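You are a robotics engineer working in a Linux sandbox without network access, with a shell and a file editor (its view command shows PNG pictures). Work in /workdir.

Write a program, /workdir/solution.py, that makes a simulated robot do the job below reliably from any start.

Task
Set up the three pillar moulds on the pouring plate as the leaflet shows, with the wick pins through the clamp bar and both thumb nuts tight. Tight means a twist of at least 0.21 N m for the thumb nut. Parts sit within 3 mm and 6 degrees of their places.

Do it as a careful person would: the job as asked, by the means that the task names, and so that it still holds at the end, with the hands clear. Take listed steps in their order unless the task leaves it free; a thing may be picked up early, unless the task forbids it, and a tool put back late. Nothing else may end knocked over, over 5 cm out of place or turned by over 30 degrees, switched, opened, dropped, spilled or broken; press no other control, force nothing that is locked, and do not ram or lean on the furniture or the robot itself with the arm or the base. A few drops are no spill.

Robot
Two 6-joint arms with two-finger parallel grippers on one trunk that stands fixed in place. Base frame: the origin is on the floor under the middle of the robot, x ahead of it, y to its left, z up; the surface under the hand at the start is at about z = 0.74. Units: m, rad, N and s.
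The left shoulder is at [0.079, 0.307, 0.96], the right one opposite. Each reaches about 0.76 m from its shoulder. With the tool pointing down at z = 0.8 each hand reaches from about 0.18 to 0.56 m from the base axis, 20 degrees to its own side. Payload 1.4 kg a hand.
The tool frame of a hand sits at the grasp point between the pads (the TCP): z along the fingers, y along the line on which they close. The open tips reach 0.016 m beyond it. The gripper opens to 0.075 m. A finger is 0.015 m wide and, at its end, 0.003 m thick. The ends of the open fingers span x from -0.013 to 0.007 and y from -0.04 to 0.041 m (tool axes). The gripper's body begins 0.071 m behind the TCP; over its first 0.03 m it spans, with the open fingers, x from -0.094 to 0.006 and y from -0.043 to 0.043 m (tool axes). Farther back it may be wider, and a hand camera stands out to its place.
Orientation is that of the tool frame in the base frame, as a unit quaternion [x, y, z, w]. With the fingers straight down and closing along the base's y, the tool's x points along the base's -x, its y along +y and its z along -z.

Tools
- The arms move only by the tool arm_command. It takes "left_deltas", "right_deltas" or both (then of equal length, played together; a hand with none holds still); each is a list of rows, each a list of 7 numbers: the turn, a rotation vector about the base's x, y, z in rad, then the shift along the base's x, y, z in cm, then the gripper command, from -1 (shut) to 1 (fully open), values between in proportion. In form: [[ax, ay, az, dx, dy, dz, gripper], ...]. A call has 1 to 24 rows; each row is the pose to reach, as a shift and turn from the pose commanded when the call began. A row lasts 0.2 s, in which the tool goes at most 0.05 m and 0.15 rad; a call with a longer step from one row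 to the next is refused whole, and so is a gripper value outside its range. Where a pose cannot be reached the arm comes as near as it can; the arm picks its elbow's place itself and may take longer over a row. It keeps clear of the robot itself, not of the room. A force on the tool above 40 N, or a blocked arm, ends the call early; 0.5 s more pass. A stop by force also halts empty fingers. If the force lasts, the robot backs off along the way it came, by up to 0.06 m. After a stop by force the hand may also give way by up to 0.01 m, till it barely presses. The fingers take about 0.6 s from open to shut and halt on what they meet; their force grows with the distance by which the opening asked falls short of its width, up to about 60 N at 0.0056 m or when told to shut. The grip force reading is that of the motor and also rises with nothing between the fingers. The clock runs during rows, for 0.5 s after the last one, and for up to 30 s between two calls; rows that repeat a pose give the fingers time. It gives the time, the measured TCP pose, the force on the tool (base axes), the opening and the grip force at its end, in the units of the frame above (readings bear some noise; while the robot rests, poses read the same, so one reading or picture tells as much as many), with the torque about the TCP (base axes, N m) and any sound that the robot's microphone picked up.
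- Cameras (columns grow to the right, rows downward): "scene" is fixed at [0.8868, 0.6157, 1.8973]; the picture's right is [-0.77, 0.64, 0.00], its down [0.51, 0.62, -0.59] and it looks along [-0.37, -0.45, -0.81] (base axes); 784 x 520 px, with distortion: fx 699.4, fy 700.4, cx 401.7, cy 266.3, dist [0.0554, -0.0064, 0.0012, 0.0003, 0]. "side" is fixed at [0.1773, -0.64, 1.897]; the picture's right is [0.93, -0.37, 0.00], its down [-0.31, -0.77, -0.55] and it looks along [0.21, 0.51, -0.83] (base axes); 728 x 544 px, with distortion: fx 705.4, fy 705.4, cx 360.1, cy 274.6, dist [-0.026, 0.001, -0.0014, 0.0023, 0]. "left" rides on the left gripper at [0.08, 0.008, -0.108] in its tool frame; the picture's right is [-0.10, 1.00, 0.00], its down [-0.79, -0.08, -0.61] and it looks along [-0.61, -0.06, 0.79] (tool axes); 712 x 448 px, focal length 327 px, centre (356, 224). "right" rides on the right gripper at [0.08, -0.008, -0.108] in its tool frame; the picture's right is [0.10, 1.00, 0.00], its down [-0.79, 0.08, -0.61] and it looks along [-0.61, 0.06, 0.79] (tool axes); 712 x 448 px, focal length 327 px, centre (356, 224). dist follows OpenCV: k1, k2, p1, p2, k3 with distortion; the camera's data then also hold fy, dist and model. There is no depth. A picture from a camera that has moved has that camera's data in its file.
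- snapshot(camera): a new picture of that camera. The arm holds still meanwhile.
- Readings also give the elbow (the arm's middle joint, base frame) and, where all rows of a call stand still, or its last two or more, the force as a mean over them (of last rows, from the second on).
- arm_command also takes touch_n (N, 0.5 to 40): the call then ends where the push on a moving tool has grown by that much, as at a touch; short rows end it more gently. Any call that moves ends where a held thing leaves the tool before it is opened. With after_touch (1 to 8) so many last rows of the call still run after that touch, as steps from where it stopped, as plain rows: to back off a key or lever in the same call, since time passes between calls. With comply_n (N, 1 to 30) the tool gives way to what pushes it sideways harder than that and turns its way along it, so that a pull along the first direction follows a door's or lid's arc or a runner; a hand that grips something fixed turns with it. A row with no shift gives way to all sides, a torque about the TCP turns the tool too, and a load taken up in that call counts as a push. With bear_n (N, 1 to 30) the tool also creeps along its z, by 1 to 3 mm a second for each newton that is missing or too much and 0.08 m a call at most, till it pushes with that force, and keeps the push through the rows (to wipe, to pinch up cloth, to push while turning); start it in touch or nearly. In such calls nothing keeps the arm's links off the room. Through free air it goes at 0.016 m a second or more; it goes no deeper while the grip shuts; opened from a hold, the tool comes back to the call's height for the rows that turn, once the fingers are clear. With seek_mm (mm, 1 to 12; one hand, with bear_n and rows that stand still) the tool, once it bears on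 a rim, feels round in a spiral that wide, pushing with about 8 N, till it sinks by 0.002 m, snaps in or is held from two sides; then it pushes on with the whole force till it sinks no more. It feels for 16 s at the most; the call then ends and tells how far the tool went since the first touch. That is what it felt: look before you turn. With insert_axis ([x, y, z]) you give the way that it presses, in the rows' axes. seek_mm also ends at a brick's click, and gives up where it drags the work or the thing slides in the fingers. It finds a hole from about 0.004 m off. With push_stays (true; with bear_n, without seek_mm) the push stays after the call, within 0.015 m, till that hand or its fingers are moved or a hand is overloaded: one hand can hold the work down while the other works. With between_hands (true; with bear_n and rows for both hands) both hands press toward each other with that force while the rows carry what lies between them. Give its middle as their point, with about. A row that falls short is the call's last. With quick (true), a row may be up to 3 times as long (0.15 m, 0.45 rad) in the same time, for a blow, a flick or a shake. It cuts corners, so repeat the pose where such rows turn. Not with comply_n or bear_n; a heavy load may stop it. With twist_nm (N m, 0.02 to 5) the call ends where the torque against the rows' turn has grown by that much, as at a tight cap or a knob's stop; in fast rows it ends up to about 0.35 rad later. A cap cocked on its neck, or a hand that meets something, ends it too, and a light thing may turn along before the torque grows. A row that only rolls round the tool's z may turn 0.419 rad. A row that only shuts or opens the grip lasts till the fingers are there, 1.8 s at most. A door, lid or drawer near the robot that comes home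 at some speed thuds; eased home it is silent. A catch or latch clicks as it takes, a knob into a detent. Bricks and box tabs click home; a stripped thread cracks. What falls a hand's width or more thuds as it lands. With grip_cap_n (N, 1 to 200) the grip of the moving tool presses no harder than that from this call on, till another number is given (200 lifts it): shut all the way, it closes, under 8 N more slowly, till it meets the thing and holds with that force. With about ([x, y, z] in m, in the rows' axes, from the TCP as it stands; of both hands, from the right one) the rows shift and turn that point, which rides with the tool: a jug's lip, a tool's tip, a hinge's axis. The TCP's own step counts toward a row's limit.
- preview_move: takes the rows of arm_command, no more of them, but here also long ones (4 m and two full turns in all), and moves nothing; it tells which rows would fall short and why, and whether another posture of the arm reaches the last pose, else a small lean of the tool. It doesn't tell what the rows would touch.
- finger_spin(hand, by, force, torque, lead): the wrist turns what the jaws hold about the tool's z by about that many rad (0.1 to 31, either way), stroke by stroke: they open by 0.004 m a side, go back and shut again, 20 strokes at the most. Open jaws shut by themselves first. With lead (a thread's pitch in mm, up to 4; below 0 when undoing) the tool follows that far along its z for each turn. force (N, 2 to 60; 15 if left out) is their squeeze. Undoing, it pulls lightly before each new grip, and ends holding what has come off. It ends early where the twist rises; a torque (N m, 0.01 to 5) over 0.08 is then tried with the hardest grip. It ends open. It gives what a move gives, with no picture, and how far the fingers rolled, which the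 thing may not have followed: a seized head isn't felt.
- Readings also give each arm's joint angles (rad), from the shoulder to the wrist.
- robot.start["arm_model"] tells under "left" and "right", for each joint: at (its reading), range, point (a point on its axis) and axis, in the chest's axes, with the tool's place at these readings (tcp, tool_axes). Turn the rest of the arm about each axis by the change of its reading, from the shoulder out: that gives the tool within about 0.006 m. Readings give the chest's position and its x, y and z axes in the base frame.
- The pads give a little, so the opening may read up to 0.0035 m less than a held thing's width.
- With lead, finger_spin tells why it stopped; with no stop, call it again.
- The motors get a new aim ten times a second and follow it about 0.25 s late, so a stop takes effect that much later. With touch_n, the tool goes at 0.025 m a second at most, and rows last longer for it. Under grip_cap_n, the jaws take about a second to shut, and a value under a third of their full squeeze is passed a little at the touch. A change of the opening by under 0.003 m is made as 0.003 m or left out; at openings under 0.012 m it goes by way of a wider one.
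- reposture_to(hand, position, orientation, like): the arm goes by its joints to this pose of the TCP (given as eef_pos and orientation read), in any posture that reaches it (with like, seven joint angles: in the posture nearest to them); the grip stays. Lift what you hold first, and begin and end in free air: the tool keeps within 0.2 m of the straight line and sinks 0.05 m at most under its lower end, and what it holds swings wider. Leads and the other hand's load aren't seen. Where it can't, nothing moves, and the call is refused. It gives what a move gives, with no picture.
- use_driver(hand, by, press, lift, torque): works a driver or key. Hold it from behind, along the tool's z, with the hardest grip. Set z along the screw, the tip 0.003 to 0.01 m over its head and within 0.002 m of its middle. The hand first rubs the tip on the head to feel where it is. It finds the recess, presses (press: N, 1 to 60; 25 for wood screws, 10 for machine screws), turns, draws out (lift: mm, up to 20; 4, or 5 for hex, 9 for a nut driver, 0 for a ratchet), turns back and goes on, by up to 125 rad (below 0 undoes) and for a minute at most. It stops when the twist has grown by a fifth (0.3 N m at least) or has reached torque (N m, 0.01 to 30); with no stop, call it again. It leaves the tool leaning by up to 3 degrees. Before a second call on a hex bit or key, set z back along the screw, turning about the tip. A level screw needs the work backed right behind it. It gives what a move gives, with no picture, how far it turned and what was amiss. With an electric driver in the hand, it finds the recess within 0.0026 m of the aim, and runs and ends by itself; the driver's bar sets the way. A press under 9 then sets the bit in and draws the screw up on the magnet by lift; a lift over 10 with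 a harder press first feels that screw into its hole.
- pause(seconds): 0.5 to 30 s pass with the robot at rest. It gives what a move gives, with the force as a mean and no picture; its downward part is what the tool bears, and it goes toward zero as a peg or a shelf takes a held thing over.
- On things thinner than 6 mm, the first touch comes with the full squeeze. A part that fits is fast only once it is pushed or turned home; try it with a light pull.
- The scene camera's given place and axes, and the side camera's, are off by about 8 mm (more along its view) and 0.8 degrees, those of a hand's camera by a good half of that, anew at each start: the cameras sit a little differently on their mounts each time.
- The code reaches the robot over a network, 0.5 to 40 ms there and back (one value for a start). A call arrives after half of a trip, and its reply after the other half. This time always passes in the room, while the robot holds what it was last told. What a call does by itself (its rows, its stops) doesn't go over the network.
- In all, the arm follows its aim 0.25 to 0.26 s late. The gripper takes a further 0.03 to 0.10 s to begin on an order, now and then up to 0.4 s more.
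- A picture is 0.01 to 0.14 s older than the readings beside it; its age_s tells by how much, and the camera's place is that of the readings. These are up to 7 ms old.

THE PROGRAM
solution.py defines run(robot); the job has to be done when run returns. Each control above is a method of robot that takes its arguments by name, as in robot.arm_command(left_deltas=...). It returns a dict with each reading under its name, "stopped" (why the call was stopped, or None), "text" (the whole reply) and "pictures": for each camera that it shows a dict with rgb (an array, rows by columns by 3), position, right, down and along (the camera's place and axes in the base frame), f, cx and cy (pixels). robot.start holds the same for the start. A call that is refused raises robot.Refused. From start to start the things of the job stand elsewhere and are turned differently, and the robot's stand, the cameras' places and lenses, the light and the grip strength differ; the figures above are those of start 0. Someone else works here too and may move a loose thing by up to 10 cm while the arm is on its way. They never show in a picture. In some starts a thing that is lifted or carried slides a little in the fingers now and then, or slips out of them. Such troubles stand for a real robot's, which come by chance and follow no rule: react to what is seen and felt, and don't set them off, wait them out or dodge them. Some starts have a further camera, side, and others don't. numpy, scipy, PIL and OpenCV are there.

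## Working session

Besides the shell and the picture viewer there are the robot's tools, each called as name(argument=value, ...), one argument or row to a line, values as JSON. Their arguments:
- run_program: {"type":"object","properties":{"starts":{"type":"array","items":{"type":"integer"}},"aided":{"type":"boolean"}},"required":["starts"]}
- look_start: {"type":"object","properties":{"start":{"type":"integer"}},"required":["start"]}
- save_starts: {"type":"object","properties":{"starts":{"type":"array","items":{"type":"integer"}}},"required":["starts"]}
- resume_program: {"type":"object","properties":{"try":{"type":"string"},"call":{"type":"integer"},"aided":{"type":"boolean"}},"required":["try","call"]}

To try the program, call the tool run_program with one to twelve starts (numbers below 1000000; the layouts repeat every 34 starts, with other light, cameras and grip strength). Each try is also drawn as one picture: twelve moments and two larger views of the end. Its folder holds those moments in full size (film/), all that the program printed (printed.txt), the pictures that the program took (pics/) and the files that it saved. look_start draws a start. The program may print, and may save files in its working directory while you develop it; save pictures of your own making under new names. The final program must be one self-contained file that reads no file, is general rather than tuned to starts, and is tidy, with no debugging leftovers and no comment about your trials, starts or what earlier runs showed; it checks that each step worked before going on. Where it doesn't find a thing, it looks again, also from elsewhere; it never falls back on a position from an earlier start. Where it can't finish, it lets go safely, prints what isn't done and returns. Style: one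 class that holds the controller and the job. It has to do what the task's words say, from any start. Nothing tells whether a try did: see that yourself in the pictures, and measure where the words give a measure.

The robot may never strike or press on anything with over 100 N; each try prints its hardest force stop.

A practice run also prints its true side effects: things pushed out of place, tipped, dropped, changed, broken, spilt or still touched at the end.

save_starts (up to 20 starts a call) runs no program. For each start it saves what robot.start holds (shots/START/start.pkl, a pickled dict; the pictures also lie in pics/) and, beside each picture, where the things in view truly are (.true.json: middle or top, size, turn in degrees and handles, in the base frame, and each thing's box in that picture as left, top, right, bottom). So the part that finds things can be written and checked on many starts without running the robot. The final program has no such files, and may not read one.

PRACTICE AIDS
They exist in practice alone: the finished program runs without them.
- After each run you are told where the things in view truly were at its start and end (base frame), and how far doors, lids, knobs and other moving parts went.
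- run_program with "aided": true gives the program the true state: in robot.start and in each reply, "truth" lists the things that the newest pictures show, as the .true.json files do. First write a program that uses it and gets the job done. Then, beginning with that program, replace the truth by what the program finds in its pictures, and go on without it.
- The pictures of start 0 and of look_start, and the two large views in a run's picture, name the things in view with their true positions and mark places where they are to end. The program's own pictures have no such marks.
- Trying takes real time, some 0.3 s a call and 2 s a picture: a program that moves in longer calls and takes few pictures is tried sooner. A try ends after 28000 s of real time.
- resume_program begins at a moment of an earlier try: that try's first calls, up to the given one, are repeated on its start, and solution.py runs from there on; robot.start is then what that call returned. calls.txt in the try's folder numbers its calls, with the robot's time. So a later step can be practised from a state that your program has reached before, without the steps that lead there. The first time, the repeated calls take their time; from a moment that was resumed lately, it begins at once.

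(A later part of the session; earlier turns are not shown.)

```bash
cd /workdir; cat src/c_vision.py
```

```text
    # ---- Seeing ----

    def view(self, arm, picture):
        """Prepares a hand camera's picture. The small error of the arm's model is partly new in each."""
        keep = .7 * np.exp(-np.linalg.norm(gap(arm.seen_at, arm.reading) * [1, 1, 1, 200, 200, 200]) / 50)
        block = arm.tool.block
        arm.tool.T = twist(keep * gap(np.eye(4), arm.tool.T))
        self.P[block] *= keep
        self.P[:, block] *= keep
        self.P[block, block] += (1 - keep ** 2) * spread(.5, .5, .12, .12)
        arm.seen_at = arm.reading
        image = cv2.GaussianBlur(picture['rgb'].astype(np.float32), (0, 0), .5)
        gx, gy = (cv2.Sobel(image, cv2.CV_32F, dx, 1 - dx) / 8 for dx in (1, 0))
        xx, xy, yy = (gx * gx).sum(2), (gx * gy).sum(2), (gy * gy).sum(2)
        grain = cv2.GaussianBlur(np.dstack([xx - yy, 2 * xy]) / (xx + yy + 8 ** 2)[..., None], (0, 0), 1.8)
        return Record(arm=arm, image=image, grain=grain, f=picture['f'], centre=np.array([picture['cx'], picture['cy']]) - .5,
                      hand=gripper(round(arm.opening) + (arm.load is not None)))

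    @staticmethod
    def pixels(view, points):
        return view.f * points[..., :2] / np.maximum(points[..., 2:], 1) + view.centre

    @staticmethod
    def inside(view, uv, margin=3):
        return ((uv > margin) & (uv < np.array(view.image.shape[1::-1]) - 1 - margin)).all(-1)

    def blockers(self, view, thing=None):
        """What may hide a thing: shapes with their poses in the camera's frame."""
        back = inv(self.where(view.arm.camera))
        other = self.other(view.arm)
        return [(t.shape, back @ self.where(t)) for t in self.things if t is not thing] + [
            (view.hand, inv(view.arm.camera.T)), (gripper(round(other.opening)), back @ self.where(other.tool))]

    def outline(self, view, shape, blockers, T):
        """The visible edge samples of a shape at pose T in the camera's frame, and which share of it they are."""
        eye, edges = inv(T)[:3, 3], [shape.edges]
        for radius, z0, z1, x in shape.rods:
            out = eye[:2] - [x, 0]
            if np.linalg.norm(out) > 1.05 * radius:
                for angle in np.arctan2(out[1], out[0]) + np.array([-1, 1]) * np.arccos(radius / np.linalg.norm(out)):
                    foot = [x + radius * np.cos(angle), radius * np.sin(angle)]
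                    edges.append(line([*foot, z0], [*foot, z1], 3.))
        edges = np.vstack(edges)
        if shape is not view.hand:
            edges = edges[~hidden(shape, edges[:, :3], eye)]
        points = put(T, edges[:, :3])
        shown = (points[:, 2] > 20) & self.inside(view, self.pixels(view, points))
        rays = points / np.linalg.norm(points, axis=1)[:, None]
        for other, U in blockers:
            middle = put(U, other.middle)[0]
            near = shown & (np.linalg.norm(np.cross(rays, middle), axis=1) < other.radius + 3)
            if near.any():
                shown[near] = ~hidden(other, put(inv(U), points[near]), inv(U)[:3, 3])
        edges, points = edges[shown], points[shown]
        along = 10 * (self.pixels(view, points + .1 * edges[:, 3:6] @ T[:3, :3].T) - self.pixels(view, points))
        scale = np.linalg.norm(along, axis=1) + 1e-9
        nx, ny = along[:, ::-1].T * [[-1], [1]] / scale
        return Record(points=edges[:, :3], normals=np.c_[nx, ny], grain=np.c_[nx * nx - ny * ny, 2 * nx * ny],
                      weights=np.minimum(scale * edges[:, 6] / 3, 1), share=shown.mean() if len(shown) else 0)

    def slopes(self, view, edge, T):
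        """How each sample moves across its edge in the picture as the shape moves in its own axes."""
        points = put(T, edge.points)
        across = view.f / points[:, 2:] * np.c_[edge.normals, -(edge.normals * points[:, :2]).sum(1) / points[:, 2]]
        across = across @ T[:3, :3]
        return self.pixels(view, points), np.c_[across, np.cross(edge.points, across)]

    @staticmethod
    def ridges(view, uv, normals, reach):
        """Colour steps along each sample's normal: their distances and how clear they are."""
        offsets = np.arange(-reach - 1, reach + 1.1, .5)
        grid = uv[:, None] + offsets[:, None] * normals[:, None]
        lines = [cv2.remap(view.image, (grid + k * normals[:, None, ::-1] * [1, -1]).astype(np.float32), None,
                           cv2.INTER_CUBIC, borderMode=cv2.BORDER_REPLICATE) for k in (-1, 0, 1)]
        profile = sum(lines) / 3
        slope = np.linalg.norm(profile[:, 2:] - profile[:, :-2], axis=2)
        a, b, c = slope[:, :-2], slope[:, 1:-1], slope[:, 2:]
        askew = np.linalg.norm(lines[2] - lines[0], axis=2)[:, 2:-2] / 2
        clear = np.where((b > a) & (b >= c) & (b > 3), b ** 2 / (b ** 2 + 7 ** 2 + 6 * askew ** 2), 0)
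        best = np.argsort(-clear, 1)[:, :5]
        places = offsets[2:-2] + .25 * (a - c) / np.minimum(a - 2 * b + c, -1e-6)
        return np.take_along_axis(places, best, 1), np.take_along_axis(clear, best, 1)

    def fit(self, view, trace, T, S, x):
        """Draws an outline onto the picture's edges, from T moved by x on, with S as the prior covariance of x."""
        result = Record(score=0., x=x, size=0., share=0.)
        for widths in ((2.5, 2.5, 2, 1.6, 1.3), (1.2, 1, .8, .7, .7, .7)):
            U = T @ twist(x)
            edge = trace(U)
            if edge.weights.sum() < 6:
                return result
            start = self.pixels(view, put(U, edge.points))
            places, clear = self.ridges(view, start, edge.normals, int(3 * widths[0]))
            for width in widths:
                uv, J = self.slopes(view, edge, T @ twist(x))
                off = places - ((uv - start) * edge.normals).sum(1)[:, None]
                match = clear * np.exp(-.5 * (off / width) ** 2)
                total = match.sum(1)
                weights = edge.weights * total / (total + .3)
                H = J.T @ (J * weights[:, None]) / (1.3 * width) ** 2
                pull = J.T @ (edge.weights * (match * off).sum(1) / (total + .3)) / (1.3 * width) ** 2 + H @ x
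                x = S @ np.linalg.solve(np.eye(6) + H @ S, pull)
        parallel = (edge.normals @ edge.normals.T) ** 16 @ edge.weights     # so that no one straight edge makes the score
        score = np.average(total / (total + .3), weights=edge.weights / (parallel + 3) ** .75)
        return Record(score=score, x=x, H=H, pull=pull, size=edge.weights.sum(), share=edge.share)

    def rate(self, view, edge, poses):
        """How well the grain of the picture runs along an outline at each of many poses."""
        some = slice(None, None, 1 + len(edge.points) // 90)
        grain = cv2.remap(view.grain, self.pixels(view, put(poses, edge.points[some])).astype(np.float32), None, cv2.INTER_LINEAR)
        return grain.reshape(len(poses), -1) @ (edge.grain[some] * edge.weights[some, None]).ravel() / edge.weights[some].sum()

    def doubt(self, view, edge, T, S):
        """By how many pixels an outline may be off."""
        J = self.slopes(view, edge, T)[1]
        return np.sqrt(np.einsum('ij,jk,ik->i', J, S, J).mean()) if edge.weights.sum() > 6 else 0

    def hunt(self, view, trace, T, S):
        """The best fit of an outline whose pose is T give or take S; trace gives the outline for a pose."""
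        edge = trace(T)
        starts, doubt = [np.zeros(6)], self.doubt(view, edge, T, S)
        if doubt > 2.2:
            J = self.slopes(view, edge, T)[1]
            values, vectors = np.linalg.eigh(S)
            root = vectors * np.sqrt(np.maximum(values, 0))
            X = 1.3 * self.dice.standard_normal((int(min(300 * doubt, 8000)), 6)) @ root.T
            for jitter in (.3, .15, .07):
                elite = X[np.argsort(-self.rate(view, edge, T @ twist(X)))[:40]]
                X = np.vstack([elite, np.repeat(elite, 25, 0) + jitter * self.dice.standard_normal((1000, 6)) @ root.T])
            for x in X[np.argsort(-self.rate(view, edge, T @ twist(X)))[:300]]:
                if len(starts) < 4 and all(np.std(J @ (x - s)) > 2 for s in starts):
                    starts.append(x)
        return max((self.fit(view, trace, T, S, x) for x in starts), key=lambda f: f.score)

    def expect(self, view, node):
        """A node's pose in the camera's frame, how that changes with the state, and its covariance."""
        (W, J), (C, JC) = self.locate(node), self.locate(view.arm.camera)
        G = J - adjoint(inv(W) @ C) @ JC
        return inv(C) @ W, G, G @ self.P @ G.T

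    def accept(self, G, found, bias, depth=0):
        """Feeds a fit to the filter, allowing for a bias, in mm, that all its edges share, and for a covariance in depth."""
        soften = inv(np.eye(6) + found.H @ (spread(bias, bias, bias / 2, bias / 2) + depth))
        self.correct(G, soften @ found.H, soften @ found.pull)

    def see_fingers(self, view):
        """Measures from the open fingers how the camera sits on its mount."""
        camera = view.arm.camera
        T = inv(camera.T)
        G = np.zeros((6, len(self.P)))
        G[:, camera.block] = -adjoint(camera.T)
        found = self.hunt(view, partial(self.outline, view, view.hand, []), T, G @ self.P @ G.T)
        if found.score > .55:
            self.accept(G, found, .5)
        return found.score > .55

    def measure(self, view, thing):
        """Fits one thing to the picture. Returns the score, or None where too little of it shows."""
        T, G, S = self.expect(view, thing)
        trace = partial(self.outline, view, thing.shape, self.blockers(view, thing))
        share = trace(T).share
        if share < (.25 if thing.shape.radius < 100 else .05):
            return None
        slack = self.slack(thing) * (share > .2)
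        found = self.hunt(view, trace, T, S + slack)
        if thing.parent is not None and not thing.placed and thing is not self.plate and found.score < view.arm.clarity:
            wide = 12 * slack + spread(0, 2 + thing.shape.middle[2] / 5 * (thing is view.arm.load), 2, 0)
            slid = self.hunt(view, trace, T, S + wide)
            found, slack = (slid, wide) if slid.score > found.score + .03 else (found, slack)
        if found.size < 15:
            return None
        if thing.name == 'thumb nut' and thing.name in self.strayed and not thing.placed and thing is not view.arm.load and share > .6:
            F = flip(thing.shape)
            A = adjoint(F)
            if self.hunt(view, trace, T @ F, A @ (S + 4 * slack) @ A.T).score > found.score + .025:
                self.reset(thing, thing.T @ F, thing.parent, A @ (self.P[thing.block, thing.block] + 4 * slack) @ A.T)
                self.lost.append(self.where(thing)[:3, 3])
                return self.measure(view, thing)
        score = found.score / view.arm.clarity + FAINT * (thing is self.plate)
        if score > GOOD:
            view.arm.clarity += .04 * (found.score - view.arm.clarity)
            ray = np.r_[inv(T)[:3, 3], 0, 0, 0] * GLARE * (thing is view.arm.load and thing.name == 'wick pin')
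            depth = np.outer(ray, ray)
            blur = inv(found.H + 1e-6 * np.eye(6)) + spread(.3, .3, .2, .2) + depth
            if found.x @ np.linalg.solve(S + blur, found.x) > 14:
                self.P[thing.block, thing.block] += 4 * slack
            self.accept(G, found, np.linalg.norm(T[:3, 3]) / 1500, depth)
        return score

    def align(self, view, things):
        """Where the camera's own pose is in doubt, fits all standing things as one."""
        T, G, S = self.expect(view, things[0])
        members = [(t.shape, self.blockers(view, t), inv(self.where(things[0])) @ self.where(t)) for t in things]

        def trace(U):
            edges = [self.outline(view, shape, [(s, U @ inv(T) @ B) for s, B in blockers[:-2]] + blockers[-2:], U @ link)
                     for shape, blockers, link in members]
            return Record(points=np.vstack([put(link, e.points) for e, (_, _, link) in zip(edges, members)]), share=1.,
                          **{key: np.concatenate([vars(e)[key] for e in edges]) for key in ('normals', 'grain', 'weights')})

        if self.doubt(view, trace(T), T, S) > 3:
            found = self.hunt(view, trace, T, S)
            if found.score < .64 * view.arm.clarity or found.size < 60:
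                return False
            self.accept(G, found, .7)
        return True

    def slack(self, thing):
        """How far a thing may have shifted since the last picture: on the board, or between the fingers."""
        if thing.placed:
            return np.zeros((6, 6))
        if thing.parent is None or thing.parent is self.plate:
            return self.resting(1, 1, thing.T)
        A = adjoint(inv(thing.T) @ pose(PAD))
        return A @ np.diag(np.square([1, .2, 1, .2 * DEG, 1.5 * DEG, .3 * DEG])) @ A.T

    def study(self, view):
        """Measures every thing near the camera, the most prominent first. Returns whether the picture fits as a whole."""
        eye, load = self.where(view.arm.camera)[:3, 3], view.arm.load
        if load is not None and load.shape.soft:
            load.shape = squeezed(self.kit[load.name], (view.arm.opening + .6) / load.shape.width)
        for thing in self.things:
            thing.score, thing.distance = None, np.linalg.norm(self.where(thing)[:3, 3] - eye)
        near = sorted((t for t in self.things if t.distance < 330 + 2 * t.shape.radius), key=lambda t: t.distance / t.shape.radius)
        standing = [t for t in near if t.parent is None or t.parent is self.plate]
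        if standing and not self.align(view, standing):
            return False
        for thing in near:
            thing.score = self.measure(view, thing)
        scores = [t.score for t in standing if t.score is not None]
        if len(scores) > 1 and np.percentile(scores, 70) < GOOD * .9:
            return False
        for thing in near:
            if thing.parent is None and thing is not self.plate and thing.name not in self.strayed and (thing.score or 1) < GOOD / 2:
                self.forget(thing)
        return True

    def tinted(self, view, name, T):
        """Whether the picture has a part's colour where the part would be."""
        uv = self.pixels(view, put(T, self.kit[name].tone))
        uv = uv[self.inside(view, uv)].astype(int)
        if not len(uv):
            return False
        hue, saturation, _ = cv2.cvtColor(np.median(view.image[uv[:, 1], uv[:, 0]], 0)[None, None] / 255, cv2.COLOR_RGB2HSV)[0, 0]
        if name not in HUES:
            return saturation < .45
        return saturation > .3 and abs((hue - HUES[name] + 180) % 360 - 180) < 22

    def picture(self, arm):
        return self.robot.snapshot(camera=arm.hand)['pictures'][arm.hand]

    def look(self, arm):
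        """Takes and studies a picture; where it fits badly, another one, with less trust in the hand's and the plate's pose."""
        for again in (True, False):
            view = self.view(arm, self.picture(arm))
            if not arm.mounted and arm.opening > OPEN - 2:
                arm.mounted = self.see_fingers(view)
            view.aligned = self.study(view)
            if view.aligned or not again:
                return view
            self.P[arm.tool.block, arm.tool.block] += spread(6, 6, 1.5, 1.5)
            if self.plate is not None and self.plate.parent is None:
                self.P[self.plate.block, self.plate.block] += spread(4, 0, 0, 2)
            self.play(arm, [arm.aim])

    # ---- Finding ----

    def leads(self, view, name, spots, rests, anywhere):
        """The most promising poses of a kind of part within 30 mm of the spots, in any of some poses of rest."""
        shape, hands, back = self.kit[name], self.blockers(view)[-2:], inv(self.where(view.arm.camera))
        grid, leads = np.mgrid[-30:31:3, -30:31:3, :1].reshape(3, -1).T, []
        for spot in spots:
            shifts = twist(np.c_[grid, 0 * grid][anywhere | self.vacant(spot + grid)])
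            for rest in rests if len(shifts) else ():
                W = shifted(rest, spot)
                edge = self.outline(view, shape, hands, back @ W)
                if edge.share > .3 and edge.weights.sum() > 12:
                    rates = self.rate(view, edge, back @ shifts @ W)
                    leads.append((rates.max(), shifts[rates.argmax()] @ W))
        best, count = [], 24 if anywhere else 8
        for _, W in sorted(leads, key=lambda lead: -lead[0])[:5 * count]:
            if sum(np.linalg.norm((W - other)[:3, 3]) < 15 for other in best) < count / 4 and self.tinted(view, name, back @ W):
                best.append(W)
        return best[:count]

    def scan(self, view, name, spots, yaws):
        """Fits of a kind of part that stands on the board near one of the spots."""
        camera, J = self.locate(view.arm.camera)
        trace, finds = partial(self.outline, view, self.kit[name], self.blockers(view)), []
        for W in self.leads(view, name, spots, [pose(yaw=yaw) for yaw in yaws], False):
            T = inv(camera) @ W
            G = adjoint(inv(T)) @ J
            S = self.resting(2.5, np.ptp(yaws[:2]) / DEG / 2) + G @ self.P @ G.T * np.outer(*2 * [[0, 0, 1, 1, 1, 0]])
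            fit = self.hunt(view, trace, T, S)
            if fit.score > min(.51, .82 * view.arm.clarity) and fit.share > (.35 if name == 'plate' else .5) and fit.size > 12:
                finds.append(Record(name=name, fit=fit, merit=fit.score, seen=T @ twist(fit.x), W=upright(W @ twist(fit.x)), S=self.resting(3, 3)))
        return finds

    def scan_fallen(self, view, name, spots):
        """Fits of a kind of part that has fallen over or onto something, made of edges that no known thing explains."""
        shape, back, known = self.kit[name], inv(self.where(view.arm.camera)), np.zeros_like(view.grain)
        for thing in self.things:
            T = back @ self.where(thing)
            edge = self.outline(view, thing.shape, self.blockers(view, thing), T)
            for uv, grain in zip(self.pixels(view, put(T, edge.points)), edge.grain):
                cv2.circle(known, uv.round().astype(int).tolist(), 2, grain.tolist(), -1)
        view = Record(**{**vars(view), 'grain': view.grain - .7 * known * np.maximum((known * view.grain).sum(2, keepdims=True), 0)})
        rests = [lying(shape, yaw, lean, np.pi / 2 if lean > 1 else self.dice.uniform(0, 2 * np.pi))
                 for lean in shape.leans for yaw in np.arange(0, 360, 10 if shape.sides or lean % np.pi else 360) * DEG]
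        trace, finds, A = partial(self.outline, view, shape, self.blockers(view)), [], adjoint(pose(shape.middle))
        for W in self.leads(view, name, spots, rests, True):
            T = back @ W
            ray = np.r_[inv(T)[:3, 3] - shape.middle, 0, 0, 0] / 20
            fit = self.hunt(view, trace, T, A @ spread(2.5, 2.5, 6, 10 * bool(shape.sides)) @ A.T + np.outer(ray, ray))
            W, T = W @ twist(fit.x), T @ twist(fit.x)
            if fit.score > .8 * view.arm.clarity and fit.share > .5 and fit.size > 12 and put(W, shape.cloud)[:, 2].min() > BOARD - 12:
                edge = trace(T)
                u, v = self.pixels(view, put(T, edge.points)).round().astype(int).T
                fresh = 1 - np.maximum((known[v, u] * edge.grain).sum(1), 0).mean()
                at_rim = (np.abs(put(inv(self.site) @ W, shape.middle)[0, :2] - BOARD_MIDDLE) > BOARD_HALF - 15).any()
                S = A @ spread(4, 4, 12, 10 * bool(shape.sides)) @ A.T + np.outer(ray, ray)
                finds.append(Record(name=name, merit=fit.score * fresh * (1 - .25 * at_rim), W=W, S=S @ inv(np.eye(6) + fit.H @ S / 100)))
        return [find for find in finds if find.merit > .68 * view.arm.clarity]

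    def shows(self, thing):
        """Whether a thing shows clearly from two more sides."""
        scores = []
        for turns in ((-1, -.6), (.6, 1)):
            if min(scores, default=1) > GOOD and self.peer(put(self.where(thing), thing.shape.middle)[0], turns) and thing.score:
                scores.append(thing.score)
        return bool(scores) and np.mean(scores) > SURE and min(scores) > GOOD

    def confirm(self, finds):
        """Takes the best few of some doubtful fits as things, if a closer look bears them out."""
        tried = []
        for find in sorted(finds, key=lambda f: -f.merit):
            middle = put(find.W, self.kit[find.name].middle)[0]
            if find.name in self.missing() and len(tried) < 4 and all(np.linalg.norm(middle - other) > 15 for other in tried):
                tried.append(middle)
                thing = self.add_thing(find.name, find.W, find.S)
                if not self.shows(thing):
                    self.things = [t for t in self.things if t is not thing]

    def vacant(self, points, margin=8, skip=None):
        """Whether points lie clear of the known things' footprints."""
        free = np.ones(len(points), bool)
        for thing in self.things:
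            if thing.parent is None and thing is not skip:
                sides = ConvexHull(put(self.where(thing), thing.shape.cloud)[:, :2]).equations
                free &= (points[:, :2] @ sides[:, :2].T + sides[:, 2]).max(1) > margin
        return free

    def missing(self):
        return [name for name, count in NEEDED.items() if sum(t.name == name for t in self.things) < count]

    def adopt(self, view, finds):
        """Takes the best of the fits as the things that are missing."""
        for find in sorted(finds, key=lambda f: -f.fit.score):
            W = self.where(view.arm.camera) @ find.seen
            if find.name in self.missing() and self.vacant(W[None, :3, 3])[0]:
                T, G, _ = self.expect(view, self.add_thing(find.name, upright(W), self.resting(30, 20)))
                find.fit.pull = find.fit.H @ gap(np.eye(4), inv(T) @ find.seen)
                self.accept(G, find.fit, .4)

    def peer(self, point, turns=(-.5, 0, .5), hands=HANDS):
        """Looks at a point of the board from above all things, with the hand that gets there best."""
        options = []
        for arm in (self.arms[hand] for hand in hands):
            out = np.arctan2(*(point - arm.points[0])[1::-1])
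            for tilt in np.arange(0, 51, 10) * DEG:
                poses = np.array([pose(point, pointing(tilt, out + turn)) @ pose([10, 0, -200 / np.cos(tilt)]) for turn in turns])
                options += [(cost + 2 * tilt, arm, T) for cost, T in zip(self.strain(arm, poses), poses) if cost < np.inf]
        for _, arm, T in sorted(options, key=lambda option: option[0])[:4]:
            arm.grip = OPEN if arm.load is None else arm.grip
            if self.reach(arm, T):
                return self.look(arm)
        return None

    def find_plate(self, askew=12):
        """Searches for the plate, which lies across the robot's way give or take so many degrees."""
        def fits(point, spots):
            view = self.peer(point, hands=HANDS[:1])
            yaws = np.add.outer([-90, 90], np.arange(-askew, askew + 1, 3)) * DEG
            return view, [find for way in yaws if view for find in self.scan(view, 'plate', point + spots, way)]

        for x, y in ((460, 170), (460, 310), (460, 30), (580, 170), (380, 170), (580, 310), (580, 30)):
            finds = fits(np.array([x, y, BOARD]), np.mgrid[-60:121:60, -120:121:60, :1].reshape(3, -1).T)[1]
            if finds:
                self.adopt(*fits(max(finds, key=lambda find: find.merit).W[:3, 3], np.zeros((1, 3))))
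            if 'plate' not in self.missing():
                return self.things[-1]
        raise RuntimeError('the pouring plate is not to be seen')

    def find_plate_again(self):
        if self.peer(self.where(self.plate)[:3, 3]) and (self.plate.score or 0) < SURE + FAINT:
            rack = [t for t in self.things if t is self.plate or t.parent is self.plate]
            self.things = [t for t in self.things if not any(t is part for part in rack)]
            try:
                self.plate = self.find_plate(30)
            finally:
                self.things += [t for t in rack if t.parent is not None or t is self.plate]
            for thing in rack:
                thing.parent = thing.parent and self.plate
        self.plate.astray = False

    def in_sight(self, view, points):
        """Which points of the base frame a picture shows, well inside its frame and not too far off."""
        camera = self.where(view.arm.camera)
        seen = put(inv(camera), points)
        shown = (seen[:, 2] > 20) & self.inside(view, self.pixels(view, seen), 22) & (np.linalg.norm(seen, axis=1) < 400)
        for shape, U in self.blockers(view):
            shown &= ~hidden(shape, put(inv(U), seen), inv(U)[:3, 3])
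        return shown

    def search(self, view, spots, fallen):
        """Searches a picture near the spots for the missing parts. Every kind gets a trial where any has been found."""
        def standing(spots):
            return [find for name in self.missing() for find in self.scan(view, name, spots, self.headings(name))]

        finds = standing(spots[spots[:, 2] < BOARD + 1])
        finds += standing(np.unique([[*find.W[:2, 3].round(-1), BOARD] for find in finds], axis=0))
        self.adopt(view, [find for find in finds if find.merit > .97 * view.arm.clarity or not fallen])
        if fallen:
            self.confirm([find for find in finds if self.vacant(find.W[None, :3, 3])[0]]
                         + [find for name in self.missing() for find in self.scan_fallen(view, name, spots)])

    def find(self, near, fallen=True):
        """Searches the board and the top of the rack for the loose parts that are missing, from the point near outward."""
        tiles = put(self.site, np.mgrid[-360:361:60, -210:91:60, :1].reshape(3, -1).T) * [1, 1, 0] + [0, 0, BOARD]
        top = 121 if 'clamp bar on' in self.done else 26
        tiles = np.vstack([tiles, put(self.where(self.plate), line([-170, 0, top], [170, 0, top], 48)[:, :3])])
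        for turns in ((-.5, 0, .5), (-1.3, -1, 1, 1.3)):
            unseen, point = np.ones(len(tiles), bool), np.r_[near[:2], BOARD]
            while self.missing() and unseen.any():
                view = self.peer(point, turns + self.dice.uniform(-.2, .2, 1))
                if view and view.aligned:
                    shown = self.in_sight(view, tiles + [0, 0, 20])
                    self.search(view, tiles[shown], fallen)
                    unseen &= ~shown
                unseen &= np.linalg.norm(tiles - point, axis=1) > 45
                costs = np.linalg.norm(tiles - point, axis=1) + .5 * np.linalg.norm(tiles - near, axis=1)
                first = tiles[np.where(unseen, costs, np.inf).argmin()]
                point = tiles[unseen & (np.linalg.norm(tiles - first, axis=1) < 130)].mean(0) if unseen.any() else point
                unseen &= (tiles != first).any(1) | (np.linalg.norm(first - point) < 45)
            fallen = True

    def headings(self, name):
        sides = self.kit[name].sides
        count = 45 if name == 'clamp bar' else 24 // sides if sides else 1
        return heading(self.site) + np.arange(count) * 2 * np.pi / max(sides, 1) / count
```

```bash
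cd /workdir; cat src/d_motion.py src/e_plan.py
```

```text
    # ---- Moving ----

    def command(self, arm, aims, **options):
        """One call with commanded poses as its rows. Returns whether the arm got through them all."""
        steps = gap(arm.aim, aims)
        rows = np.c_[steps[:, 3:], steps[:, :3] / 10, np.full(len(steps), 2 * arm.grip / OPEN - 1)]
        self.reply = self.robot.arm_command(**{arm.hand + '_deltas': rows.tolist()}, **options)
        stop = self.reply['stopped'] or ''
        short = any('reach' in key for key in self.reply)
        arm.aim, arm.adrift = aims[-1], arm.adrift or short
        for each in self.arms.values():
            self.read(each)
            if stop:
                each.aim, each.adrift = each.reading, True
        for each in self.arms.values():
            if each.load is not None and (each.opening < .6 * each.held or each is arm and 'left the tool' in stop and not self.holds(arm)):
                thing, each.load = each.load, None
                self.forget(thing)
                self.shaken = True
                raise RuntimeError(f'the {thing.name} slipped out of the fingers')
        require(not stop or 'torque grew' in stop, f'the {arm.hand} arm was stopped')
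        return not stop and not short

    def holds(self, arm):
        self.study(self.view(arm, self.picture(arm)))
        return seen(arm.load)

    def play(self, arm, aims, **options):
        """Plays commanded poses, in as many rows and calls as they take."""
        rows, last = [], arm.aim
        for aim in aims:
            step = gap(last, aim)
            count = 1 + int(max(np.linalg.norm(step[:3]) / 48, np.linalg.norm(step[3:]) / .145) / (3 if 'quick' in options else 1))
            rows += [moved(last, step * (i + 1) / count) for i in range(count)]
            last = aim
        return all(self.command(arm, chunk, **options) for chunk in np.array_split(np.array(rows), (len(rows) + 23) // 24))

    def drive(self, arm, path, free=True, wrench=np.zeros(6), **options):
        """Leads the joints along a path, with each command ahead of its joint by the joint's friction.

        free: nothing is touched on the way, so that what is missing at the end tells of the arm's lag.
        wrench: the force and torque (N, N mm) that the tool is to exert at the end.
        """
        commands, sense, last = [], np.zeros(6), arm.q
        extra = wrench @ self.forward(arm, path[-1])[1] / 1000 / STIFFNESS
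        for i, q in enumerate(path):
            sense = np.where(np.abs(q - last) > 7e-4, np.sign(q - last), sense)
            commands.append(q + arm.sag + sense * arm.friction + extra * min(1, (i + 1) / min(len(path), 4)))
            last = q
        aims = self.forward(arm, np.clip(commands + commands[-1:] * (len(path) > 2), *arm.limits))[0]
        done = self.play(arm, aims, **options)
        if done and free:
            arm.sag = np.clip(arm.sag + .35 * (last - arm.q), -.06, .06)
            arm.friction = np.clip(arm.friction + .06 * sense * (last - arm.q), FRICTION / 3, FRICTION * 2)
        return done

    def glide(self, arm, T, pace=15, **options):
        """Moves the tool straight to the true pose T, by so many mm a row."""
        now = self.where(arm.tool)
        step = gap(now, T)
        count = 1 + int(max(np.linalg.norm(step[:3]) / pace, np.linalg.norm(step[3:]) / .08))
        path, leeway = self.joints_for(arm, np.array([moved(now, step * (i + 1) / count) for i in range(count)]), arm.q)
        return leeway[-1].min() > .01 and self.drive(arm, path, **options)

    def settle(self, arm, T, points, across, up=2.):
        """Brings the tool to T, so that the given points of the tool frame are off by less than across and up."""
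        for attempt in range(14):
            off = put(self.where(arm.tool), points) - put(T, points)
            if max(np.linalg.norm(off[:, :2], axis=1).max() / across, np.abs(off[:, 2]).max() / up) < 1 + attempt / 8:
                return True
            if not self.glide(arm, T):
                break
        return False

    def press(self, arm, T, point, force, rock=0.):
        """Leans on a point of the tool frame straight down with a force, and rocks it round the vertical, as the tool is held at T."""
        pivot, push = pose(put(T, point[None])[0]), np.array([0, 0, -force])
        yaws = rock * np.array([0, 0, 0, 0] + ([1, 1, 1, 0, -1, -1, -1, 0] * 2 if rock else []))
        path = self.joints_for(arm, np.array([pivot @ pose(yaw=yaw) @ inv(pivot) @ T for yaw in yaws]), arm.q)[0]
        return self.drive(arm, path, free=False, wrench=np.r_[push, np.cross(T[:3, :3] @ point, push)])

    def jaws(self, arm, opening, **options):
        arm.grip = min(opening, OPEN)
        self.play(arm, [arm.aim] * 2, **options)

    def surroundings(self, skip):
        """All that a hand has to keep clear of, as convex bodies and as points."""
        things = [(t.shape, self.where(t)) for t in self.things if t is not skip]
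        bodies = [carried(W, body) for shape, W in things for body, _ in shape.bodies] + [np.array([[0, 0, 1, BOARD]]), TRUNK]
        if self.site is not None:
            bodies.append(carried(self.site, LEAFLET))
        return Record(bodies=bodies, cloud=np.vstack([put(W, shape.cloud) for shape, W in things] + [np.zeros((1, 3))]))

    @staticmethod
    def room(poses, opening, load, around):
        """How far a hand and its load stay from the surroundings at each tool pose."""
        hand = gripper(round(opening))
        bodies, cloud = [faces + [0, 0, 0, 3 * (i > 3)] for i, faces in enumerate(hand.faces)], hand.cloud
        if load is not None:
            bodies += [carried(load.T, body) for body, _ in load.shape.bodies]
            cloud = np.vstack([cloud, put(load.T, load.shape.cloud)])
        middle, reach = (cloud.max(0) + cloud.min(0)) / 2, np.ptp(cloud, axis=0) / 2 + 35
        near = (points[(np.abs(points - middle) < reach).all(1)] for points in (put(inv(T), around.cloud) for T in poses))
        return np.minimum(apart(bodies, near), apart(around.bodies, (put(T, cloud) for T in poses)))

    def lane(self, arm, goal, around):
        """The curve of joint angles that keeps a held part low and over bare board, where a fall does it the least harm."""
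        load = arm.load
        first, last = self.true_pose(arm, np.array([arm.q, goal])) @ load.T
        ends = np.array([first[:3, 3], last[:3, 3]])

        def carrying(points):
            far = np.linalg.norm(points[:, None] - ends, axis=2)
            share = far[:, :1] / far.sum(1, keepdims=True)
            return twist(np.c_[points, share * gap(first, last)[3:]]) @ pose(turn=first[:3, :3]) @ inv(load.T), share

        grid = put(self.site, np.mgrid[-360:361:20, -180:61:20, 28:189:20].reshape(3, -1).T)
        points = np.vstack([ends, grid[np.linalg.norm(grid[:, None, :2] - ends[:, :2], axis=2).sum(1) < np.linalg.norm(ends[0] - ends[1]) + 160]])
        poses, share = carrying(points)
        able = self.joints_for(arm, poses, arm.q + share * (goal - arm.q))[1].min(1) > .03
        room = np.zeros(len(points))
        room[able] = self.room(poses[able], arm.opening, load, around)
        harm = sum(~self.vacant(points, load.shape.width / 2 + margin) for margin in (0, 12, 30))
        harm += np.abs(put(inv(self.site), points)[:, 1] + 70) > 80
        cost = (1 + ((points[:, 2] - BOARD) / 50) ** 2) * (1 + harm) + 2e4 * np.exp(-np.maximum(room, 0) / 2.5)
        tree = KDTree(points)
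        onward, nodes = dijkstra(tree.sparse_distance_matrix(tree, 36).multiply(cost), indices=1, return_predecessors=True)[1], [0]
        while onward[nodes[-1]] >= 0:
            nodes.append(onward[nodes[-1]])
        points = np.vstack([points[nodes], ends[1]])
        steps = np.linalg.norm(np.diff(points, axis=0), axis=1)
        poses, share = carrying(gaussian_filter1d(resample(points, steps, np.arange(-30, steps.sum() + 35, 5) / steps.sum()), 2, 0)[::2])
        return self.joints_for(arm, poses, arm.q + share * (goal - arm.q))[0]

    def curves(self, arm, goal, around):
        """Curves of joint angles to the goal, each with the room it needs and its pace: the lane for a load, then ever higher arches."""
        if arm.load is not None:
            yield self.lane(arm, goal, around), 11, 18
        ends, s = np.array([arm.q, goal]), np.linspace(0, 1, 41)[:, None]
        weights, poses = [1, 3, 3, 1] * s ** np.arange(4) * (1 - s) ** np.arange(3, -1, -1), self.true_pose(arm, ends)
        folded = np.c_[ends[:, :1], np.tile([-.1, 1.4, 1.3], (2, 1)), ends[:, 4:]]
        raised = self.joints_for(arm, shifted(poses @ pose([0, 0, -20]), [0, 0, 60]), ends)[0]
        for up in (.28 * (folded - ends), raised - ends):
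            for first, second in sorted(np.ndindex(6, 6), key=lambda pair: sum(pair) + max(pair)):
                yield np.clip(weights @ [arm.q, arm.q + first * up[0], goal + second * up[1], goal], *arm.limits), 20, 26

    def route(self, arm, goal):
        """The joint angles, row by row, of the first curve that leads clear of all things to the goal."""
        around, best = self.surroundings(arm.load), (-np.inf, None)
        around.bodies += [carried(self.where(self.other(arm).tool), faces + [0, 0, 0, 20]) for faces in gripper(OPEN).faces]
        for curve, margin, pace in self.curves(arm, goal, around):
            poses = self.true_pose(arm, curve)
            steps = np.linalg.norm(gap(poses[:-1], poses[1:]) * [1, 1, 1, 300, 300, 300], axis=1)
            length = np.r_[0, np.cumsum(steps)]
            room = self.room(poses, max(arm.grip, arm.opening), arm.load, around)
            need = np.minimum(margin, np.minimum(room[0] + .15 * length, room[-1] + .15 * (length[-1] - length)) - 2)
            spare = (room - need).min() if room.min() > min(3, room[0] - .5, room[-1] - .5) else -np.inf
            if spare > best[0]:
                t = np.linspace(0, 1, 4 + int(length[-1] / pace))[1:]
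                best = spare, resample(curve, steps, t * t * (3 - 2 * t))
            if spare > 0:
                break
        return best[1]

    def anchor(self, arm):
        """Commands an arm to where it is, since a stop or a row that fell short leaves its commanded pose unknown."""
        aim = arm.reading
        self.reply = self.robot.reposture_to(hand=arm.hand, position=(aim[:3, 3] / 1000).tolist(), like=self.reply[arm.hand + '_joint angles'],
                                             orientation=Rotation.from_matrix(aim[:3, :3]).as_quat().tolist())
        self.read(arm)
        arm.aim, arm.adrift, arm.sag = aim, False, np.zeros(6)

    def travel(self, arm, goal):
        """Takes an arm through free air to joint angles."""
        if arm.adrift:
            self.anchor(arm)
        path = self.route(arm, goal)
        return path is not None and self.drive(arm, path)

    def reach(self, arm, T):
        """Takes the tool through free air to the true pose T, with the other arm out of the way."""
        self.park(self.other(arm))
        goal, leeway = self.joints_for(arm, T)
        return leeway.min() > .01 and self.travel(arm, goal)

    def park(self, arm):
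        goal = np.array([-.7, -.1, 1.7, 1.35, 1.57, 0])
        return np.abs(arm.q - goal).max() < .1 or self.travel(arm, goal)

    # ---- Planning ----

    def strain(self, arm, poses):
        """How awkward tool poses are for an arm; infinite where it can't take them."""
        q, leeway = self.joints_for(arm, poses)
        cost = np.exp(-leeway / .15).sum(-1) + .08 * q[..., 5] ** 2 + .4 * (q[..., 4] - np.pi / 2) ** 2
        hand = put(self.forward(arm, q)[0], gripper(OPEN).cloud)
        clear = (hand @ TRUNK[:, :3].T - TRUNK[:, 3]).max(-1).min(-1)
        return np.where((leeway.min(-1) > (.06 if arm.load is None else .03)) & (clear > 6), cost + np.exp(-np.abs(clear) / 10), np.inf)

    def stance(self, arm, thing, W, link, rise, opening, margin=.3):
        """The best way for a hand to stand at a part's pose W: its cost, and the turn of the part that goes with it.

        link: the tool's pose in the part's frame. The hand also has to get rise above that and to back away, with a margin.
        At the part itself the fingers may graze what is near, if they hold it already or after mishaps.
        """
        turns = alike(thing.shape)
        turns = turns[(W @ turns @ link)[:, 2, 2] < -.25]       # the fingers point downward
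        if not len(turns):
            return np.inf, None
        at = W @ turns @ link
        poses = np.array([at, shifted(at, [0, 0, rise]), at @ pose([0, 0, -BACK / 2]), at @ pose([0, 0, -BACK])])
        costs, best = self.strain(arm, poses.reshape(-1, 4, 4)).reshape(4, -1).max(0), (np.inf, None)
        around = self.surroundings(thing)
        for k in np.argsort(costs):
            if costs[k] >= best[0]:
                break
            room = self.room(poses[:, k], opening, None, around)
            if room[0] > (.3 - min(self.mishaps, 2.3) if arm.load is None else -2) and room[1:].min() > margin:
                best = min(best, (costs[k] + .1 * max(0, 8 - room.min()), turns[k]), key=lambda b: b[0])
        return best

    def setting(self, arm, W, rise):
        """The turn with which the held part is best set down at the pose W, or None where it cannot be."""
        return self.stance(arm, arm.load, W, inv(arm.load.T), rise, arm.load.shape.width + 6)[1]

    def grips(self, thing, source, tilts=TILTS, spare=18):
        """The ways in which a hand can take a part at a pose, the best first; after repeated mishaps, in a shuffled order."""
        shape, grips = thing.shape, []
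        opening = min(shape.width + (8 if shape.soft else spare), OPEN)
        for tilt, hold, arm in product(tilts, shape.holds, self.arms.values()):
            link = hold @ grip(shape, tilt)
            cost, turn = self.stance(arm, thing, source, link, 20, opening)
            if turn is not None and apart(gripper(opening).faces, [put(inv(link), shape.cloud)]) > 1:
                cost += 2 * abs(tilt) + np.hypot(hold[0, 3], hold[2, 3]) / 50 + self.dice.uniform(0, max(self.mishaps - 1, 0))
                grips.append(Record(cost=cost, arm=arm, link=link, turn=turn, opening=opening))
        return sorted(grips, key=lambda each: each.cost)

    def plan(self, thing, grips, goal, rise, margin=.3):
        """The best of the grips with which a part can also be set down at a pose."""
        best = Record(cost=np.inf)
        for each in grips:
            if each.cost < best.cost:
                cost = each.cost + self.stance(each.arm, thing, goal, each.link, rise, thing.shape.width + 6, margin)[0]
                best = Record(**{**vars(each), 'cost': cost}) if cost < best.cost else best
        return best

    def spots(self, thing, near):
        """Poses on the board where a part would have room, the nearest to a point first; at last, leaning toward the robot."""
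        shape, places = thing.shape, put(self.site, np.mgrid[-330:331:30, -180:61:30, :1].reshape(3, -1).T) * [1, 1, 0] + [0, 0, BOARD]
        stages = [([lying(shape, yaw * DEG, lean, np.pi / 2) for yaw in (180, 150, 210, 120, 240, 90, 270)], 12) for lean in shape.stages]
        for rests, margin in ([pose(yaw=heading(self.site))], 30), *stages:
            for place, rest in product(places[np.argsort(np.linalg.norm(places - near, axis=1))], rests):
                cloud = put(shifted(rest, place), shape.cloud)
                if self.vacant(cloud, margin, thing).all() and np.abs(put(inv(self.site), cloud)[:, 0]).max() < 360:
                    yield shifted(rest, place)

    def swing(self, point):
        """The hand, its grip and the clockwise run of headings with which a nut at a point is best turned."""
        best = Record(value=-np.inf)
        for arm in self.arms.values():
            yaws = np.arctan2(*(point - arm.points[0])[1::-1]) - np.arange(-20, 21) * STEP
            for tilt in TILTS:
                link = grip(self.kit['thumb nut'], tilt)
                poses = np.array([pose(point, yaw=yaw) @ link for yaw in yaws])
                costs = np.maximum(self.strain(arm, poses), self.strain(arm, poses @ pose([0, 0, -30])))
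                for count in (4, 8, 12, 16, 20):
                    worst = np.lib.stride_tricks.sliding_window_view(costs, count + 1).max(1)
                    value = 1.5 * np.log(count) - worst.min() - 2 * tilt
                    if value > best.value:
                        best = Record(value=value, arm=arm, link=link, yaws=yaws[worst.argmin():][:count + 1])
        return best
```

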